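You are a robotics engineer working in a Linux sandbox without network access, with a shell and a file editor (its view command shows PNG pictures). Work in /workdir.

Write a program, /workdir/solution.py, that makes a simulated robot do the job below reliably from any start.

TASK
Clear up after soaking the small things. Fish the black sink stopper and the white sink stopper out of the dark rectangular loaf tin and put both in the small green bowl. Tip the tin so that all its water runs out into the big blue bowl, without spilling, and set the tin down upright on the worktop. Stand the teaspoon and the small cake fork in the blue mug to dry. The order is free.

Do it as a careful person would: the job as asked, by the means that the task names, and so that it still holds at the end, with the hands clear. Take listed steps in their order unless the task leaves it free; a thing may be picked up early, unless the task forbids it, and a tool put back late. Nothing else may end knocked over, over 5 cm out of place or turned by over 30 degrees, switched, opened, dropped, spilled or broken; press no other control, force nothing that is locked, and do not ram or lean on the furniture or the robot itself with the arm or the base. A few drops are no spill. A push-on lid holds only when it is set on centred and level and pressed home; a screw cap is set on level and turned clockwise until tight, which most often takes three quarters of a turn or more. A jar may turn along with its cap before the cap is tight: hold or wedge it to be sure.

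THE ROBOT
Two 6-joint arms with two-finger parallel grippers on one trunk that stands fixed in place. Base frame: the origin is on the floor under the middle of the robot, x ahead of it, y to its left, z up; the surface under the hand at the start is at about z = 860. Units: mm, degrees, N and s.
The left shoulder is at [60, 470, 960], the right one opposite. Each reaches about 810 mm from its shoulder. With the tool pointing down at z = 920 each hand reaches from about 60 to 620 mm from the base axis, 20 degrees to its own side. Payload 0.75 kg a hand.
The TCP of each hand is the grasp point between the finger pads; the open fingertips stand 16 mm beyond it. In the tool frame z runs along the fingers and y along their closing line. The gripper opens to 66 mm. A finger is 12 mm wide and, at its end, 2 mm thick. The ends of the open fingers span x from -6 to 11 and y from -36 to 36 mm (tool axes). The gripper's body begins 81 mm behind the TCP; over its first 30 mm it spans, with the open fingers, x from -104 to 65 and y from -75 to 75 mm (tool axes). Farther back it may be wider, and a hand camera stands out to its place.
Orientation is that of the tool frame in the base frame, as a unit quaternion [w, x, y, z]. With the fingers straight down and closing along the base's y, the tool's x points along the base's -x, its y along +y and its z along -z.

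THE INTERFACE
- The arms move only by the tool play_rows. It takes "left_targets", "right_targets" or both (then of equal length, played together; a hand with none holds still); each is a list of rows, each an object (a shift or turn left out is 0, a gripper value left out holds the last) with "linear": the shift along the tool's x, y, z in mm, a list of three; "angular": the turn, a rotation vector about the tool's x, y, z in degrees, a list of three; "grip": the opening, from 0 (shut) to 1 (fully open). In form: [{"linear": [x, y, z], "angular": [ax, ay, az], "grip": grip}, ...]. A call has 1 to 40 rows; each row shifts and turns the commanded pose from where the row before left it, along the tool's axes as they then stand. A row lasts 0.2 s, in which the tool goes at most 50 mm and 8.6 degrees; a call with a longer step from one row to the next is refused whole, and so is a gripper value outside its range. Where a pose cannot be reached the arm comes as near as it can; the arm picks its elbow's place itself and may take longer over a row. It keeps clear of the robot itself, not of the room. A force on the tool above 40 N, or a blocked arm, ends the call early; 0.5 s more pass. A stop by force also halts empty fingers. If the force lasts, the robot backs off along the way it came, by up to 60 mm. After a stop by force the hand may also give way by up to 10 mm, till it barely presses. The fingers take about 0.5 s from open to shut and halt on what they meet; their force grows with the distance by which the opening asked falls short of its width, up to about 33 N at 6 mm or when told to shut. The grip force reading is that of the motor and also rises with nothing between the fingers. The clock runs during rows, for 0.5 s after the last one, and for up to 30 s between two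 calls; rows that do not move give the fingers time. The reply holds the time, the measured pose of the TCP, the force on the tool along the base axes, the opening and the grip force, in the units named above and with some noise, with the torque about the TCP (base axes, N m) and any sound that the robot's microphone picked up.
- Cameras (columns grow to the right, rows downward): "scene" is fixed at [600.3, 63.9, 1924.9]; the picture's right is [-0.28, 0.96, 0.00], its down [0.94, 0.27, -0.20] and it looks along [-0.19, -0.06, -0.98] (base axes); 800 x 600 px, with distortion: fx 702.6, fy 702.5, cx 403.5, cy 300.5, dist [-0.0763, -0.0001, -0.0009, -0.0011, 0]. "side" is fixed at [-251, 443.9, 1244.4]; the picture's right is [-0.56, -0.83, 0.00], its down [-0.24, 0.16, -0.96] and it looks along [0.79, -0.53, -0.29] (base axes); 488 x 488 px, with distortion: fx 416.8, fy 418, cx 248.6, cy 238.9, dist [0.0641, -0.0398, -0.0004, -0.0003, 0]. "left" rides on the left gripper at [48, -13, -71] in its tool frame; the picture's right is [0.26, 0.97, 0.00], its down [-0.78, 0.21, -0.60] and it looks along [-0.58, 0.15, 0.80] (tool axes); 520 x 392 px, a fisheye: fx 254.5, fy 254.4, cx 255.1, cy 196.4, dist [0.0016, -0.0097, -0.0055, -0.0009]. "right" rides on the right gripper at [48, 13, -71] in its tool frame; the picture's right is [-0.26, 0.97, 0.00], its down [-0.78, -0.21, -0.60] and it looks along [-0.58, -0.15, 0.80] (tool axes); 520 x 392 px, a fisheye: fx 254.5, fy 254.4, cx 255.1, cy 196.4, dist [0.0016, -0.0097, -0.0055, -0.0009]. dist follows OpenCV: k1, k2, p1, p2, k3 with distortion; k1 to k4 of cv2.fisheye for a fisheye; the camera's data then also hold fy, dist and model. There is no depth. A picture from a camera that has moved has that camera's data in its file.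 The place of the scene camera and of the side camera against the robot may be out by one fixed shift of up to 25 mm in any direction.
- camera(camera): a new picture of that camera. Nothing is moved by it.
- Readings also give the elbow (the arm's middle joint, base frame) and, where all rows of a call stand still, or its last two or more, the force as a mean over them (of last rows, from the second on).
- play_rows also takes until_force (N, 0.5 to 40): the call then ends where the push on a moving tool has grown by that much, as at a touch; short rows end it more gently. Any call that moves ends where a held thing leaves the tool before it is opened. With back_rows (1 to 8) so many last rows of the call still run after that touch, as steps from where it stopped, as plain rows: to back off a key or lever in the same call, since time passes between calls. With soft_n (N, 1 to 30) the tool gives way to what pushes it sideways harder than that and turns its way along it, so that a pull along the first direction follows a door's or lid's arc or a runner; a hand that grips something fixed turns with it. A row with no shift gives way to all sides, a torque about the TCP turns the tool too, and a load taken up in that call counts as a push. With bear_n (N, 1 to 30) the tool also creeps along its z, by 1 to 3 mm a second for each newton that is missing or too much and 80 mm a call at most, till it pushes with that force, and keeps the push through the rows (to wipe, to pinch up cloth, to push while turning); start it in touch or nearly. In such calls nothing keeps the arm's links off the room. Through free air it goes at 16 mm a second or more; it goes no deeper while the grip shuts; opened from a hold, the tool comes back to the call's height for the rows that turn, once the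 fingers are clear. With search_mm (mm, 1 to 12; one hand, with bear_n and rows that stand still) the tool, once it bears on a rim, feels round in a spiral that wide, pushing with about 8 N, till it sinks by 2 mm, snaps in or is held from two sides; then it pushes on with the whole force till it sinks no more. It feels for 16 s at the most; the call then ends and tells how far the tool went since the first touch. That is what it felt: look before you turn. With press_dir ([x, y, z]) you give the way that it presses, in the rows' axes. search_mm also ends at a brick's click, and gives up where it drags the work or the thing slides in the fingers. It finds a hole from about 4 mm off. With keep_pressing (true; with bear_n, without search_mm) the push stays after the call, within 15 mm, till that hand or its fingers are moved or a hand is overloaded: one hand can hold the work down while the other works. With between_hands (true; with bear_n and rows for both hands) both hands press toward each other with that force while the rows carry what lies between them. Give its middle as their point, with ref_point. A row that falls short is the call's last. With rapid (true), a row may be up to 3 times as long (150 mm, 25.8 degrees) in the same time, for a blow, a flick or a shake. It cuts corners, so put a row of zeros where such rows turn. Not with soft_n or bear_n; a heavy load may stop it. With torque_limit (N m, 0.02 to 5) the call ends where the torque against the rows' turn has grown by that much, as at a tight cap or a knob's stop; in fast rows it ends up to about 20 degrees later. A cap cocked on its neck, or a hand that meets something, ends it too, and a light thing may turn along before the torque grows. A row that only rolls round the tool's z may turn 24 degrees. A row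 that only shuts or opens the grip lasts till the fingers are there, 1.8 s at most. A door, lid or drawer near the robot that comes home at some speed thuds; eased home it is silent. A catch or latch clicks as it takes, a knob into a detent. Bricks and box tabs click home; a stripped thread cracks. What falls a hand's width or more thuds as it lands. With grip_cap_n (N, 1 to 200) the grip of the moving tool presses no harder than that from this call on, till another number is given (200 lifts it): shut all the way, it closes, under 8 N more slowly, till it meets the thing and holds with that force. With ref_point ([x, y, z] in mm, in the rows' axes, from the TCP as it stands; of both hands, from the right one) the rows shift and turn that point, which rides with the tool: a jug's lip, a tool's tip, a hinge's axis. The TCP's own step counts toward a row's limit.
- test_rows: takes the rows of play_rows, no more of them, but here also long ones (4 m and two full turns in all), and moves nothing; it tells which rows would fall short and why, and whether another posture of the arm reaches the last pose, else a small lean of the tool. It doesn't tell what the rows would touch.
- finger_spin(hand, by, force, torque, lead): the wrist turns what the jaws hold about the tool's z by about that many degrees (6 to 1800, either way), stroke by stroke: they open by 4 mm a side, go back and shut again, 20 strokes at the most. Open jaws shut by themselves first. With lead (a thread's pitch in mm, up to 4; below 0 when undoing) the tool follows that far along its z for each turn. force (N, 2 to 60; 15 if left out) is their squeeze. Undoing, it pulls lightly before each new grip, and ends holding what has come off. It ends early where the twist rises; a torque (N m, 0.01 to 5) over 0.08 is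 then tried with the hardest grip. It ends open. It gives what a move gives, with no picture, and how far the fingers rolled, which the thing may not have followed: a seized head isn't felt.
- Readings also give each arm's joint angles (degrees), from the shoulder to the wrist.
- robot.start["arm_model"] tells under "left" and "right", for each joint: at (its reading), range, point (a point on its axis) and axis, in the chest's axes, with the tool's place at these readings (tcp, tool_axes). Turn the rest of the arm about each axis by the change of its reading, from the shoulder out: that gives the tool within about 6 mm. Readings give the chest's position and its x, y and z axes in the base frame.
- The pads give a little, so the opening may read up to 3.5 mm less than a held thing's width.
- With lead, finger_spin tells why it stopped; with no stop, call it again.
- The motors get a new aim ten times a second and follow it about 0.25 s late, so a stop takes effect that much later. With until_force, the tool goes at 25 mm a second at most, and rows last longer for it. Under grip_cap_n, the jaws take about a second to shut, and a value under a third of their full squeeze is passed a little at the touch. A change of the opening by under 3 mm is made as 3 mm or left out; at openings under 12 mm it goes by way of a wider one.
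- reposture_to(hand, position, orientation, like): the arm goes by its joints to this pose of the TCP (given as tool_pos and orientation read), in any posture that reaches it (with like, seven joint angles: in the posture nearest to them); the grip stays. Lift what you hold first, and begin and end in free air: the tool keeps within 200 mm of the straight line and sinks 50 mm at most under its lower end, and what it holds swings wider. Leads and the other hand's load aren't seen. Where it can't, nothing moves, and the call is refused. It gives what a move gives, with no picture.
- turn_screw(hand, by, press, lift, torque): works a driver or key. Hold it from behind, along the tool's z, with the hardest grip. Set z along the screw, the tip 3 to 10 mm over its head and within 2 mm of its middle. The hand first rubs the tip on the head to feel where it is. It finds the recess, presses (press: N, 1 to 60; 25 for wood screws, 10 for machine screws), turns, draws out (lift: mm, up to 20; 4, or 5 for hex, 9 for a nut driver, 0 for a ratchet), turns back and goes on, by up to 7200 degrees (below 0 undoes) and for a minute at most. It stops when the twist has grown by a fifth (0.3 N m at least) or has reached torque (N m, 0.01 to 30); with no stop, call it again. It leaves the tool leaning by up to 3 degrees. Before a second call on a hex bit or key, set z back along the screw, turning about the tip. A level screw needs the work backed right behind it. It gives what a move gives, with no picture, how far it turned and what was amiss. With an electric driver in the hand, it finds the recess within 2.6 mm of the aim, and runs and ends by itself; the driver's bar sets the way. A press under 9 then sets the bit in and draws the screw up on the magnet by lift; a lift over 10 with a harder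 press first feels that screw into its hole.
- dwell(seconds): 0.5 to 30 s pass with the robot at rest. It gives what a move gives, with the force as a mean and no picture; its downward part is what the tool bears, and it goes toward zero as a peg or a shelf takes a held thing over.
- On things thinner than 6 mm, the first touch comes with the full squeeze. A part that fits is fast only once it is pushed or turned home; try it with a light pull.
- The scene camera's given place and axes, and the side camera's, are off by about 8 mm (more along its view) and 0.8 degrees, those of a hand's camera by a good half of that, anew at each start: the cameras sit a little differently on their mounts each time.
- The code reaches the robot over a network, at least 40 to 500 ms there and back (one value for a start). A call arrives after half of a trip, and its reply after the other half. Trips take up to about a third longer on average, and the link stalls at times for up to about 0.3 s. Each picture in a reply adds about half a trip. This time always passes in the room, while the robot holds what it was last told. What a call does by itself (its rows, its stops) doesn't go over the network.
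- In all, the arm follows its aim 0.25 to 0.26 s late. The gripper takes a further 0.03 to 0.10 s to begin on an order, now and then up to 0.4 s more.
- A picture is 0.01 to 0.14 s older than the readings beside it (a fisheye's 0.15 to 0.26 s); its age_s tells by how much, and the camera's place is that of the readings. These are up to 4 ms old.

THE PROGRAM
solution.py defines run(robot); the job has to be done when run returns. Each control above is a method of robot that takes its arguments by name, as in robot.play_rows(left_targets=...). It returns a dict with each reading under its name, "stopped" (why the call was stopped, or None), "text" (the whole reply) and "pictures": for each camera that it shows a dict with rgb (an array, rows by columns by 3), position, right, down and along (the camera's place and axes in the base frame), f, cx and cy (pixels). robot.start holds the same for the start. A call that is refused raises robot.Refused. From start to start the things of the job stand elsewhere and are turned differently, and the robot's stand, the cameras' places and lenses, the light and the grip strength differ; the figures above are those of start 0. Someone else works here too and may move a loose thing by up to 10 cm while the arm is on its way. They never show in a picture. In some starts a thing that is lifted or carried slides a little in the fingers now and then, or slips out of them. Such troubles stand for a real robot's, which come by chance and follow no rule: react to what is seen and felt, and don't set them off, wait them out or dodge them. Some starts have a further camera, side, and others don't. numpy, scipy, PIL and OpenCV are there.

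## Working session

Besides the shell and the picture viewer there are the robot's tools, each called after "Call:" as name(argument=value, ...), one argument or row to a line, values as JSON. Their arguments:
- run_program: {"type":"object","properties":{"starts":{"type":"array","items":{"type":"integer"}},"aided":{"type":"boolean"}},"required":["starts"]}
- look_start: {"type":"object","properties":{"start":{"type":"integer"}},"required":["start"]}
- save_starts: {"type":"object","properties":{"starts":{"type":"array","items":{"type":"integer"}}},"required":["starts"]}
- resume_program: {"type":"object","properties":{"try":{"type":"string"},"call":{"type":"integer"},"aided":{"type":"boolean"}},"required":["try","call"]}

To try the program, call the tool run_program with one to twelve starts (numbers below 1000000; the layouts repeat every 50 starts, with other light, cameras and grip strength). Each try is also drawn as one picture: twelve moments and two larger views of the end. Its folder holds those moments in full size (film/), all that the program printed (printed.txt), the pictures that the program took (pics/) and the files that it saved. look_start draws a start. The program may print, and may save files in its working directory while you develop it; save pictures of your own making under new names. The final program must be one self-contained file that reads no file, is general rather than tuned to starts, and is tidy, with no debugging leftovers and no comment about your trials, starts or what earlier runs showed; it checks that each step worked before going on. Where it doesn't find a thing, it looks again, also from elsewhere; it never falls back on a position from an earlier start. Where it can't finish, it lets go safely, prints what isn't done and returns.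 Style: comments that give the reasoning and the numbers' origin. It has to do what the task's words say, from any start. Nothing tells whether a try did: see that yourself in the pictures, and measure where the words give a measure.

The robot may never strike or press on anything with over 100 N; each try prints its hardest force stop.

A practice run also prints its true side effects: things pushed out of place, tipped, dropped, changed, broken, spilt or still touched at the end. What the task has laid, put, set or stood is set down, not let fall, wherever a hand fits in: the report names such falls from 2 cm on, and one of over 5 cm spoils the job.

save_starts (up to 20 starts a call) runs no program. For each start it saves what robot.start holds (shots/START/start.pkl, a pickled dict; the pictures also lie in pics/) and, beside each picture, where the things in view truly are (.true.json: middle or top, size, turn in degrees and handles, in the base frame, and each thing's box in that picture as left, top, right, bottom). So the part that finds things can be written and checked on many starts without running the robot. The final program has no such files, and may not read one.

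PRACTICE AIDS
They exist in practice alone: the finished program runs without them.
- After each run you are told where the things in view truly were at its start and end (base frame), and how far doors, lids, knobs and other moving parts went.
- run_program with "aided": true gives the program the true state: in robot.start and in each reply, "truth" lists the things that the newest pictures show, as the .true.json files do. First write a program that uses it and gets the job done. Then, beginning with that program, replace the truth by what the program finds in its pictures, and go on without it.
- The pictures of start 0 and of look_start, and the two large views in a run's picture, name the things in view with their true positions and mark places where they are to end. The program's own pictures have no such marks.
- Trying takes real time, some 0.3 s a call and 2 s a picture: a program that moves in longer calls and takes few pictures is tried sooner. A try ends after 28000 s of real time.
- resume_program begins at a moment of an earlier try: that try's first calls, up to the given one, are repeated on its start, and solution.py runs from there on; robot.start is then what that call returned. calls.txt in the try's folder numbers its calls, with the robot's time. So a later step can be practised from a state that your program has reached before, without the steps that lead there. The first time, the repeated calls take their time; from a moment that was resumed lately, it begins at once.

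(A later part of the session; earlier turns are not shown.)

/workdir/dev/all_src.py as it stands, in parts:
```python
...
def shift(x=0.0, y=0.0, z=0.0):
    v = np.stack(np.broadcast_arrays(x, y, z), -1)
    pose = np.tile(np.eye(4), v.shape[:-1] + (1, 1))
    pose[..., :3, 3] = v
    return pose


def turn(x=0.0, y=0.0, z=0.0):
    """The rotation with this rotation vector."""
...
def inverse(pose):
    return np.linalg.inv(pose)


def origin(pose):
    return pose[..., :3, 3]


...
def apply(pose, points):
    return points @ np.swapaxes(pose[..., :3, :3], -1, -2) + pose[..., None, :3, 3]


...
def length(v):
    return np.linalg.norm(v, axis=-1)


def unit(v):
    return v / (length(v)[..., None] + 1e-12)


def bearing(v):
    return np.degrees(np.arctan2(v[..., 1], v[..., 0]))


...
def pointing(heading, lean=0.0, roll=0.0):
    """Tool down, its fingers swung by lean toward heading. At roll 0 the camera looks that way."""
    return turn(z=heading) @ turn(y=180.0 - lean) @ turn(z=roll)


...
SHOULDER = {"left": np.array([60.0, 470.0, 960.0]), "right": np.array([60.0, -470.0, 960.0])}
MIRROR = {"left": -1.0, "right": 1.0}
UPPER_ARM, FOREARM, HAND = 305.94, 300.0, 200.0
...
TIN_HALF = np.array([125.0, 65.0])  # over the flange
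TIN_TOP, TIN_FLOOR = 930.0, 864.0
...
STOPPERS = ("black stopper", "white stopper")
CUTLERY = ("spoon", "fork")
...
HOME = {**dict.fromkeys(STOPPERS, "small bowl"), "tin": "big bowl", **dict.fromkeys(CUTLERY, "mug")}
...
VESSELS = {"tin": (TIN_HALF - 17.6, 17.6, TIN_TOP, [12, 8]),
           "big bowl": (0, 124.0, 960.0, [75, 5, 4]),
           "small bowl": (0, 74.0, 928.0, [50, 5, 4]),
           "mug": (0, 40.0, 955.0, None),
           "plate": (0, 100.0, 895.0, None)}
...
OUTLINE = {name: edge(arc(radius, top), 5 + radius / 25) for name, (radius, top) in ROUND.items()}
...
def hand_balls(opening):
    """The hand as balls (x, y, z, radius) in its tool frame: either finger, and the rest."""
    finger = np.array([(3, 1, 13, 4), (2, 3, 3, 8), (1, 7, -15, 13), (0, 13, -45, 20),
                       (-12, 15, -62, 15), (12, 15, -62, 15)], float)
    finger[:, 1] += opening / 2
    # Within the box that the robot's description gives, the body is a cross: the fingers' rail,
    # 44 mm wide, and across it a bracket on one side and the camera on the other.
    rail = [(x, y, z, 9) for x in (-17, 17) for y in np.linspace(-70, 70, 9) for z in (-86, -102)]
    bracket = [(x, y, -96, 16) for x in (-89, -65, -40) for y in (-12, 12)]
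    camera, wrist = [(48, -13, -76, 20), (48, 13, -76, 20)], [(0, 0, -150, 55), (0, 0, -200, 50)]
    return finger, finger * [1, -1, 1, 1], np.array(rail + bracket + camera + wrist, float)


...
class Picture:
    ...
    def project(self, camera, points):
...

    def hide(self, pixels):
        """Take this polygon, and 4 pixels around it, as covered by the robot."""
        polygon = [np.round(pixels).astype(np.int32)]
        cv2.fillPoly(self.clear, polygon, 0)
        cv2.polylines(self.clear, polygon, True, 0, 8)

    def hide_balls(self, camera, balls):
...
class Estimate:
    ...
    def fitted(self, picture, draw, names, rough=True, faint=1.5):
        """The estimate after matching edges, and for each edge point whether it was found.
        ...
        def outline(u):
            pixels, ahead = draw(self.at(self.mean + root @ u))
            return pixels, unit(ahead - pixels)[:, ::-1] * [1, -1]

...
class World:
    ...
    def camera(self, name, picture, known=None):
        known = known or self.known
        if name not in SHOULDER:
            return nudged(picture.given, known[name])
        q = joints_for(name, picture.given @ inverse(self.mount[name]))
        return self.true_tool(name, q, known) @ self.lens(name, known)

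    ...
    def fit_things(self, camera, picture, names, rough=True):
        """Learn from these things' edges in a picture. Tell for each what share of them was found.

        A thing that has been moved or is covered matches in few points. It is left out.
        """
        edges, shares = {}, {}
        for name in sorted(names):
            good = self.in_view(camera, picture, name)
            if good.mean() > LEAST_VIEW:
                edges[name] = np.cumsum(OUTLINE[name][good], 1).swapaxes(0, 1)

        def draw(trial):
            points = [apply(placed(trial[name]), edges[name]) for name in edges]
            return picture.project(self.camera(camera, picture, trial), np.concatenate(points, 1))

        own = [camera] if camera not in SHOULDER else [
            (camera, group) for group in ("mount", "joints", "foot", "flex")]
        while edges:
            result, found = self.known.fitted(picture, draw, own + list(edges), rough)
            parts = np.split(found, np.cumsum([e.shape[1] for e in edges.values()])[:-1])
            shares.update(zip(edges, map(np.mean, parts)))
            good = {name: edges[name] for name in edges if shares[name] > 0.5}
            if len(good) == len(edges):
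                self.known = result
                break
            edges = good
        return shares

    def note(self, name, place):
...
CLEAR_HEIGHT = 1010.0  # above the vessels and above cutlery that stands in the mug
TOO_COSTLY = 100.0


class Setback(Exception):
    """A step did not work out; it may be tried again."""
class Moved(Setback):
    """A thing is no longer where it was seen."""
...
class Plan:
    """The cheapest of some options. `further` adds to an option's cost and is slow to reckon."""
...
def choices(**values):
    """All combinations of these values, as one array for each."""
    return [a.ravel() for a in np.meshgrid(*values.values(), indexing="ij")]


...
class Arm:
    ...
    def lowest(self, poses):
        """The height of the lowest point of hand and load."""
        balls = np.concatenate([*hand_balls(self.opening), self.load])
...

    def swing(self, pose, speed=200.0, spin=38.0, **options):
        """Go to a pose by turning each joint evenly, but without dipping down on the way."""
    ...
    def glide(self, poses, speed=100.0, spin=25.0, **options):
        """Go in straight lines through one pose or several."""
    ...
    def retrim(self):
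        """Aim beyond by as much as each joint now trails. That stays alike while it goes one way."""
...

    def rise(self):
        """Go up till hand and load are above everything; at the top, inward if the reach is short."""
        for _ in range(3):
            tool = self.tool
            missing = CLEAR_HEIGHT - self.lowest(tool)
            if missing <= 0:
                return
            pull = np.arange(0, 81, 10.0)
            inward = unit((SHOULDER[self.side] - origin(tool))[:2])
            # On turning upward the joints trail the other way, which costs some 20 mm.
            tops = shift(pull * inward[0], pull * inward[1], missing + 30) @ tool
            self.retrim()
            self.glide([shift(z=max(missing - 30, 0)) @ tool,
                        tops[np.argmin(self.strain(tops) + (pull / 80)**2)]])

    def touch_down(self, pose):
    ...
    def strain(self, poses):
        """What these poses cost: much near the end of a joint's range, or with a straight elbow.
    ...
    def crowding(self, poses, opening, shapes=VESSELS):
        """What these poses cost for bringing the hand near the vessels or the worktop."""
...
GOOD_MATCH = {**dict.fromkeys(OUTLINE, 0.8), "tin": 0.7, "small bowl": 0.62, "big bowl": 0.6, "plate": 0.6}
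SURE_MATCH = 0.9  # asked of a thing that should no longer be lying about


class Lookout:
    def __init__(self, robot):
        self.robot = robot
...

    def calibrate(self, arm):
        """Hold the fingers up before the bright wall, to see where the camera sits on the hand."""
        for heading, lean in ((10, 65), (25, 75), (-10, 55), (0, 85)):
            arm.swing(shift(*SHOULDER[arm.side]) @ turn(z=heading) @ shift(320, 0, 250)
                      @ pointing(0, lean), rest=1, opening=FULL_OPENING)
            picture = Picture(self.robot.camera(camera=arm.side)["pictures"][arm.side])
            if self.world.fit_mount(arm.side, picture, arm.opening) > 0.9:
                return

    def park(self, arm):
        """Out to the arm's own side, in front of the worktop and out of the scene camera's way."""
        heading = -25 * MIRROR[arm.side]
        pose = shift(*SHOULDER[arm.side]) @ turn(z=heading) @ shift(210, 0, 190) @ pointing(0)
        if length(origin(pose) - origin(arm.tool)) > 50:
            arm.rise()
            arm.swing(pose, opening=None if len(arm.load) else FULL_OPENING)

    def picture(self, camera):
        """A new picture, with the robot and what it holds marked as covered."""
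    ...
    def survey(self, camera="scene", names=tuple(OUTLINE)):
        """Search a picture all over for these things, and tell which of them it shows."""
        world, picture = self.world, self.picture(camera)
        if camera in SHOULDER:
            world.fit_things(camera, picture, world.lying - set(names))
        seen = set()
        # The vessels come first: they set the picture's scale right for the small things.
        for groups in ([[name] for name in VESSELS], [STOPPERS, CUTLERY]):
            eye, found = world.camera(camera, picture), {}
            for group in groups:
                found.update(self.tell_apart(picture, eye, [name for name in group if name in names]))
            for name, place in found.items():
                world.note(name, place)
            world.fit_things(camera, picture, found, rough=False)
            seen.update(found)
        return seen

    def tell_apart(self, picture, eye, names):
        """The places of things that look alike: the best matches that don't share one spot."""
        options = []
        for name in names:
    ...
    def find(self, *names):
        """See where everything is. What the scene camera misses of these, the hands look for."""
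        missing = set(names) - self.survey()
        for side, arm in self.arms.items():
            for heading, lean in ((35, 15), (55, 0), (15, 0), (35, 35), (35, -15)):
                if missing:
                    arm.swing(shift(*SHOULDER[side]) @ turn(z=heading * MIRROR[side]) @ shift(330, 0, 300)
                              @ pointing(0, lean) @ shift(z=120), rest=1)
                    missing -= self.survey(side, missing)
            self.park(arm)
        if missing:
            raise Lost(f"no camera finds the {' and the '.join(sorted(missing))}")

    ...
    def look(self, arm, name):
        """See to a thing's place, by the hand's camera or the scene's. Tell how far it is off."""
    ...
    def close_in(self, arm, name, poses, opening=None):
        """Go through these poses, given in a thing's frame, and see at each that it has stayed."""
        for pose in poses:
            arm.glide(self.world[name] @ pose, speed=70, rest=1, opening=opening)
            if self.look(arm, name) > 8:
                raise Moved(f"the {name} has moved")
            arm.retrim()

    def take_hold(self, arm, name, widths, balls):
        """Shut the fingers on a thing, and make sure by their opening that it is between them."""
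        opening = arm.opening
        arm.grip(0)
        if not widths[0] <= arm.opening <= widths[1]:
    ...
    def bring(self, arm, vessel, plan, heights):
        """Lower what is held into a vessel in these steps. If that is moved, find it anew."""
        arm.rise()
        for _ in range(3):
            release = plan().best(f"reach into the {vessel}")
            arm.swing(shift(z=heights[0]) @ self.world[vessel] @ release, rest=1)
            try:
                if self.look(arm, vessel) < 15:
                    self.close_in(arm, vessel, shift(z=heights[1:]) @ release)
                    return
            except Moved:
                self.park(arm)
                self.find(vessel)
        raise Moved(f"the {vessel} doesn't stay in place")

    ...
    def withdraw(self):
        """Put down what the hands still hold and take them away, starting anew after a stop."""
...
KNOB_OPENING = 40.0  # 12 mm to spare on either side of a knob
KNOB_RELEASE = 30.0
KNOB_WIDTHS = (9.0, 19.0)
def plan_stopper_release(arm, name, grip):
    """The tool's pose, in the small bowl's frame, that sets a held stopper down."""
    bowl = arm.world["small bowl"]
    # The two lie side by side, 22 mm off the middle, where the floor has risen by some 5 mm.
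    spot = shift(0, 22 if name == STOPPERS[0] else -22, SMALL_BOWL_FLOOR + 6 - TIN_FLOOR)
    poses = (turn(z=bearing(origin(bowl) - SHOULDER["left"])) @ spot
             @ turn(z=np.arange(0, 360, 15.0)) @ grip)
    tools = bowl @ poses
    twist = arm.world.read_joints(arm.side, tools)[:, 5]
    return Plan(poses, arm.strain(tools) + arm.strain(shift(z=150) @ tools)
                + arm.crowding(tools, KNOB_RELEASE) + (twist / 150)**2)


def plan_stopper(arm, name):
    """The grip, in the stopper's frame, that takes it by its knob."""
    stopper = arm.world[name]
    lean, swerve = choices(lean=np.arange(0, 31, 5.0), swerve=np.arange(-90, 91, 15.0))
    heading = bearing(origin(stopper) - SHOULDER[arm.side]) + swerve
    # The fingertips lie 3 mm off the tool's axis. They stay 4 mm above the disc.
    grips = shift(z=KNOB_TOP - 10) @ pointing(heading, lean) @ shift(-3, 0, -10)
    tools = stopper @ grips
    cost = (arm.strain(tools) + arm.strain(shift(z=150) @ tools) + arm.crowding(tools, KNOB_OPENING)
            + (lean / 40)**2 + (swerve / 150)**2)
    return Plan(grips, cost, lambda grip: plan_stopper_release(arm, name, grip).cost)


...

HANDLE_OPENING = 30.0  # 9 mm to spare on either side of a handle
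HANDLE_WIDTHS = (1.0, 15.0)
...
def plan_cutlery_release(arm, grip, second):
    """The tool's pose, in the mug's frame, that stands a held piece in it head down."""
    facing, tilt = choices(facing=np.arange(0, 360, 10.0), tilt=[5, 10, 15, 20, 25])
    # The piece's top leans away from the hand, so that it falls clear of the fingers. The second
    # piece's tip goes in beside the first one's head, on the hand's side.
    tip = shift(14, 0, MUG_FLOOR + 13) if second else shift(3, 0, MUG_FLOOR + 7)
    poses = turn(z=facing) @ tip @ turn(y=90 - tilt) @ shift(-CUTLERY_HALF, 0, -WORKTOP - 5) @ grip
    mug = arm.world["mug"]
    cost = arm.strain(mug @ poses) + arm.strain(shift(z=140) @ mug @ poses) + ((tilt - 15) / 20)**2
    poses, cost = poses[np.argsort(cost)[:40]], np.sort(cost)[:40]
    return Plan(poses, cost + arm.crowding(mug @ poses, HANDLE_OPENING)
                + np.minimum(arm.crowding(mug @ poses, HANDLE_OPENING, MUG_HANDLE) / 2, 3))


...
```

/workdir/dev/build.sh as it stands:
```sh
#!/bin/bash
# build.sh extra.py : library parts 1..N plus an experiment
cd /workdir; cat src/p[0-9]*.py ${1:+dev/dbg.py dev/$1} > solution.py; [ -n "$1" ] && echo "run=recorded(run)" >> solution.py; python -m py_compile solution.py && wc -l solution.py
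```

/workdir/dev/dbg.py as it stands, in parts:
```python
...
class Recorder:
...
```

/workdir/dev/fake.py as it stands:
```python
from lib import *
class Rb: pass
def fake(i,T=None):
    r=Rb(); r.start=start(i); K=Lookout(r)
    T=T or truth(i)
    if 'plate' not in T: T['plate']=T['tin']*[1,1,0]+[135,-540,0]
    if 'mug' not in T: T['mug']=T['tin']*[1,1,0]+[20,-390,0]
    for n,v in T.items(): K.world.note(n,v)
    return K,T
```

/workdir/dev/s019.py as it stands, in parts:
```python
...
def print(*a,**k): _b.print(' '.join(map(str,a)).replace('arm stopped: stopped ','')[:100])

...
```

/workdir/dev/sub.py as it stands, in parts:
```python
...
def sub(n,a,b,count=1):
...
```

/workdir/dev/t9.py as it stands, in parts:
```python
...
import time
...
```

View /workdir/dev/z.png

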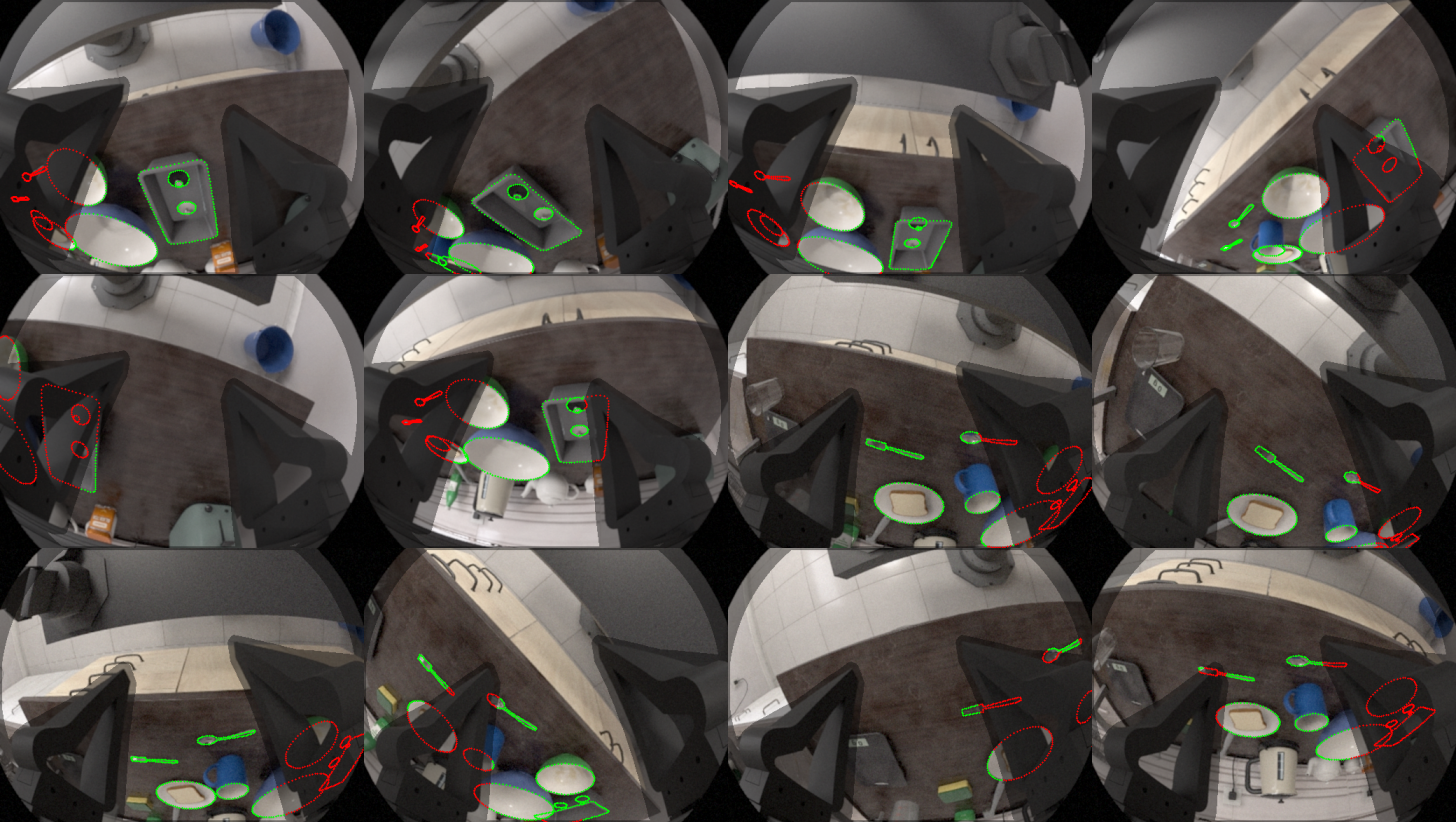

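```bash
cd /workdir/dev; cp -r ../src ../old/src_c; cat sub.py; cat > ed1.py <<'EOF'
from sub import sub
# slimmer finger balls
sub(2,'''    finger = np.array([(3, 1, 13, 4), (2, 3, 3, 8), (1, 7, -15, 13), (0, 13, -45, 20),
                       (-12, 15, -62, 15), (12, 15, -62, 15)], float)''',
'''    finger = np.array([(3, 1, 13, 4), (2, 3, 3, 8), (1, 7, -15, 13), (-11, 16, -45, 13),
                       (11, 16, -45, 13), (-12, 15, -62, 15), (12, 15, -62, 15)], float)''')
sub(3,'''    def hide(self, pixels):
        """Take this polygon, and 4 pixels around it, as covered by the robot."""
        polygon = [np.round(pixels).astype(np.int32)]
        cv2.fillPoly(self.clear, polygon, 0)
        cv2.polylines(self.clear, polygon, True, 0, 8)
''','''    def hide(self, pixels, filled=True):
        """Take 4 pixels on either side of this polygon's edge as covered, and what is within it."""
        polygon = [np.round(pixels).astype(np.int32)]
        cv2.polylines(self.clear, polygon, True, 0, 8)
        if filled:
            cv2.fillPoly(self.clear, polygon, 0)
''')
sub(4,'''        A thing that has been moved or is covered matches in few points. It is left out.
        """''','''        A thing that has been moved or is covered matches in few points. It is left out. If that
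        goes for most of what is in view, the match as a whole is false and nothing is learnt.
        """''')
sub(4,'''        while edges:
            result, found = self.known.fitted(picture, draw, own + list(edges), rough)
''','''        in_view = sum(points.shape[1] for points in edges.values())
        while sum(points.shape[1] for points in edges.values()) > in_view / 2:
            result, found = self.known.fitted(picture, draw, own + list(edges), rough)
''')
sub(4,'''                self.known = result
                break
            edges = good
        return shares
''','''                self.known = result
                return shares
            edges = good
        return {name: min(share, 0.5) for name, share in shares.items()}
''')
sub(5,'''    def rise(self):
        """Go up till hand and load are above everything; at the top, inward if the reach is short."""
        for _ in range(3):
            tool = self.tool
            missing = CLEAR_HEIGHT - self.lowest(tool)
            if missing <= 0:
                return
            pull = np.arange(0, 81, 10.0)
            inward = unit((SHOULDER[self.side] - origin(tool))[:2])
            # On turning upward the joints trail the other way, which costs some 20 mm.
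            tops = shift(pull * inward[0], pull * inward[1], missing + 30) @ tool
            self.retrim()
            self.glide([shift(z=max(missing - 30, 0)) @ tool,
                        tops[np.argmin(self.strain(tops) + (pull / 80)**2)]])
''','''    def above(self, pose, height):
        """A pose this much higher, and up to 80 mm nearer where the elbow would be nearly straight."""
        pose = shift(z=height) @ pose
        wrist = origin(pose) - HAND * pose[:3, 2] - SHOULDER[self.side]
        excess = length(wrist[:2]) - np.sqrt(max(EASY_SPAN**2 - wrist[2]**2, 0))
        return shift(*-np.clip(excess, 0, 80) * unit(wrist[:2])) @ pose

    def rise(self):
        """Go up till hand and load are above everything."""
        for _ in range(3):
            tool = self.tool
            missing = CLEAR_HEIGHT - self.lowest(tool)
            if missing <= 0:
                return
            self.retrim()
            # On turning upward the joints trail the other way, which costs some 20 mm.
            self.glide([shift(z=max(missing - 30, 0)) @ tool, self.above(tool, missing + 30)])
''')
sub(5,'''TOO_COSTLY = 100.0
''','''EASY_SPAN = 560.0  # from shoulder to wrist, with the elbow still bent by 45 degrees
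TOO_COSTLY = 100.0
''')
sub(6,'''SURE_MATCH = 0.9  # asked of a thing that should no longer be lying about
''','''SURE_MATCH = 0.9  # asked of a thing that should no longer be lying about
# Hand poses that together show the worktop, each with its wrist bent another way: the arm's heading
# and the hand's beyond that, both toward the robot's middle, and the hand's lean.
OUTLOOKS = ((35, -5, 20), (10, 50, 15), (62, -55, 15), (55, 5, 25), (25, 0, -10), (0, -10, 20))
''')
sub(6,'''    def calibrate(self, arm):
''','''    def check_mount(self, arm):
''')
sub(6,'''    def park(self, arm):
''','''    def outlooks(self, arm):
        """Bring the hand to each of the outlooks in turn."""
        for heading, gaze, lean in OUTLOOKS:
            arm.swing(shift(*SHOULDER[arm.side]) @ turn(z=heading * MIRROR[arm.side]) @ shift(340, 0, 170)
                      @ pointing(gaze * MIRROR[arm.side], lean), rest=1)
            yield

    def calibrate(self):
        """Learn the arms' errors from afar, where many things are in view and none can be mistaken."""
        for arm in self.arms.values():
            self.check_mount(arm)
            self.park(arm)
        self.survey()
        for side, arm in self.arms.items():
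            good_views = 0
            for _ in self.outlooks(arm):
                shares = self.world.fit_things(side, self.picture(side), self.world.lying)
                good_views += sum(share > 0.7 for share in shares.values()) >= 2
                if good_views == 3:
                    break
            self.park(arm)

    def park(self, arm):
''')
sub(6,'''            world.fit_things(camera, picture, found, rough=False)
            seen.update(found)
''','''            world.fit_things(camera, picture, found, rough=False)
            seen.update(found)
            # A bright rim looks much like a handle. The tin's is 8 mm wide, within its outline.
            for name in world.lying & set(VESSELS):
                rim = apply(world[name], OUTLINE[name][:, 0] * [*(1 - 4 / TIN_HALF * (name == "tin")), 1])
                picture.hide(picture.project(world.camera(camera, picture), rim), filled=False)
''')
sub(6,'''            for heading, lean in ((35, 15), (55, 0), (15, 0), (35, 35), (35, -15)):
                if missing:
                    arm.swing(shift(*SHOULDER[side]) @ turn(z=heading * MIRROR[side]) @ shift(330, 0, 300)
                              @ pointing(0, lean) @ shift(z=120), rest=1)
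                    missing -= self.survey(side, missing)
            self.park(arm)
''','''            for _ in self.outlooks(arm) if missing else ():
                missing -= self.survey(side, missing)
                if not missing:
                    break
            self.park(arm)
''')
sub(6,'''        for pose in poses:
            arm.glide(self.world[name] @ pose, speed=70, rest=1, opening=opening)
            if self.look(arm, name) > 8:
                raise Moved(f"the {name} has moved")
            arm.retrim()
''','''        for pose in poses:
            for _ in range(3):
                arm.glide(self.world[name] @ pose, speed=70, rest=1, opening=opening)
                off = self.look(arm, name)
                arm.retrim()
                if off > 25:
                    raise Moved(f"the {name} has moved")
                if off < 8:
                    break
''')
sub(6,'''            arm.swing(shift(z=heights[0]) @ self.world[vessel] @ release, rest=1)
''','''            arm.swing(arm.above(self.world[vessel] @ release, heights[0]), rest=1)
''')
sub(7,'''KNOB_RELEASE = 30.0''','''KNOB_RELEASE = 26.0''')
sub(7,'''    poses = (turn(z=bearing(origin(bowl) - SHOULDER["left"])) @ spot
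             @ turn(z=np.arange(0, 360, 15.0)) @ grip)
''','''    # Tipping it lends the arm more reach. The edge of its disc then comes down first.
    facing, tip = choices(facing=np.arange(0, 360, 15.0), tip=[0, 10, 20])
    poses = (turn(z=bearing(origin(bowl) - SHOULDER["left"])) @ spot @ shift(z=TIN_FLOOR + 0.4 * tip)
             @ turn(y=-tip) @ turn(z=facing) @ shift(z=-TIN_FLOOR) @ grip)
''')
sub(7,'''    return Plan(poses, arm.strain(tools) + arm.strain(shift(z=150) @ tools)
                + arm.crowding(tools, KNOB_RELEASE) + (twist / 150)**2)
''','''    return Plan(poses, arm.strain(tools) + arm.strain(shift(z=100) @ tools)
                + arm.crowding(tools, KNOB_RELEASE) + (twist / 150)**2 + (tip / 12)**2)
''')
sub(7,'''arm.strain(shift(z=150) @ tools) + arm.crowding(tools, KNOB_OPENING)''','''arm.strain(shift(z=120) @ tools) + arm.crowding(tools, KNOB_OPENING)''')
sub(9,'''HANDLE_OPENING = 30.0  # 9 mm to spare on either side of a handle''','''HANDLE_OPENING = 26.0  # 7 mm to spare on either side of a handle''')
sub(9,'''arm.strain(shift(z=140) @ mug @ poses)''','''arm.strain(shift(z=120) @ mug @ poses)''')
EOF
python ed1.py; cat > ../src/p10_main.py <<'EOF'
# ---------------------------------------------------------------------------------------------
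# The job
# ---------------------------------------------------------------------------------------------

# The spoon goes into the mug first, since the fork's narrow head slips in beside it more easily.
CHORES = {**dict.fromkeys(STOPPERS, move_stopper), "tin": empty_tin, **dict.fromkeys(CUTLERY, stand_cutlery)}
ROUNDS, ATTEMPTS = 2, 4
# The change of tone, over a fiftieth of a vessel's mouth, that shows something new in it. Grain
# makes up to half of this; clear water changes the least.
ARRIVAL = {"small bowl": 20.0, "big bowl": 7.0, "mug": 15.0}


def do_chore(lookout, name):
    """Do one chore, and see that it has worked."""
    home = HOME[name]
    lookout.find(name, home)
    before = lookout.inside(home)
    CHORES[name](lookout, name)
    lookout.done.add(name)
    lookout.withdraw()
    seen = lookout.survey()
    lookout.done -= seen - {"tin"}  # what lies about, or has fallen out again, isn't done
    after = lookout.inside(home)
    change = np.percentile(np.abs(after - before * np.median(after / before)), 98)
    if name == "tin":
        # Tipping it once more would bring no more water, so these doubts are only told.
        if name not in seen:
            print("The tin isn't seen to stand upright.")
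        if change < ARRIVAL[home]:
            print("The tin was tipped right over, but its water isn't seen in the big bowl.")
    elif change < ARRIVAL[home] or name not in lookout.done:
        lookout.done.discard(name)
        raise Setback(f"it isn't seen in the {home}")


def persist(lookout, name, step):
    """Try a step till it has worked, clearing the hands away after each setback."""
    for _ in range(ATTEMPTS):
        try:
            return step()
        except (Setback, lookout.robot.Refused) as setback:
            print(f"{name}: {setback}")
            lookout.withdraw()
            if isinstance(setback, Lost) or name in lookout.done:
                return


def run(robot):
    lookout = Lookout(robot)
    persist(lookout, "looking round", lookout.calibrate)
    for name in list(CHORES) * ROUNDS:
        # A stopper that is still in the tin would go out with the water.
        waiting = name == "tin" and any(lookout.in_tin(stopper) for stopper in STOPPERS)
        if name not in lookout.done and not waiting:
            persist(lookout, name, lambda: do_chore(lookout, name))
    left = [name for name in CHORES if name not in lookout.done]
    print("Not done: " + ", ".join(left) if left else "All done.")
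EOF
python - <<'EOF'
from sub import sub
sub(6,'''    def inside(self, vessel):
''','''    def in_tin(self, name):
        """Whether a thing that hasn't been put away was last seen in the tin, or never seen."""
        if name in self.done or name not in self.world.known or "tin" not in self.world.known:
            return name not in self.done
        return all(np.abs(origin(inverse(self.world["tin"]) @ self.world[name])[:2]) < TIN_HALF)

    def inside(self, vessel):
''')
EOF
python t9.py "[0,5,11,13,15,22,39]"
```

```text
import glob
def sub(n,a,b,count=1):
    f=glob.glob('/workdir/src/p%02d_*.py'%n)[0]; s=open(f).read(); assert s.count(a)==count,(f,a,s.count(a)); open(f,'w').write(s.replace(a,b))
0 | s r 0.4 l15 s0 r0 c43 rel55/26 | f r 0.2 l5 s0 r0 c57 rel57/24 | l 0.4 | l 1.6 | tin 0.6 [45.  0. 20.] | 1s
5 | s r 3.1 l5 s10 r0 c24 rel47/15 | f r 0.7 l5 s0 r0 c57 rel57/24 | l 2.5 | l 4.4 | tin 1.5 [45. 50. 20.] | 1s
11 | s r 0.2 l15 s0 r0 c82 rel41/23 | f r 0.0 l10 s0 r0 c55 rel58/29 | l 2.9 | l 3.0 | tin 0.8 [45.  0. 20.] | 1s
13 | s r 0.4 l10 s0 r0 c74 rel55/23 | f r 0.8 l0 s0 r0 c58 rel37/19 | l 0.4 | l 1.5 | tin 0.4 [45. 25. 20.] | 1s
15 | s r 0.4 l15 s0 r0 c65 rel60/28 | f r 0.8 l0 s0 r0 c58 rel37/19 | l 0.4 | l 1.5 | tin 0.4 [45. 25. 20.] | 1s
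22 | s r 8.7 l-15 s-10 r1 c38 rel16/-21 | f r 2.9 l0 s5 r0 c67 rel47/20 | l 0.7 | l 2.9 | tin 0.7 [45. 25. 20.] | 1s
39 | s r 6.6 l0 s10 r0 c11 rel37/5 | f r 0.2 l5 s0 r0 c57 rel57/24 | l 0.5 | l 1.6 | tin 0.6 [45.  0. 20.] | 1s
```

```bash
cd /workdir/dev; ./build.sh none.py; cp ../solution.py s022.py
```

```text
1366 solution.py
```

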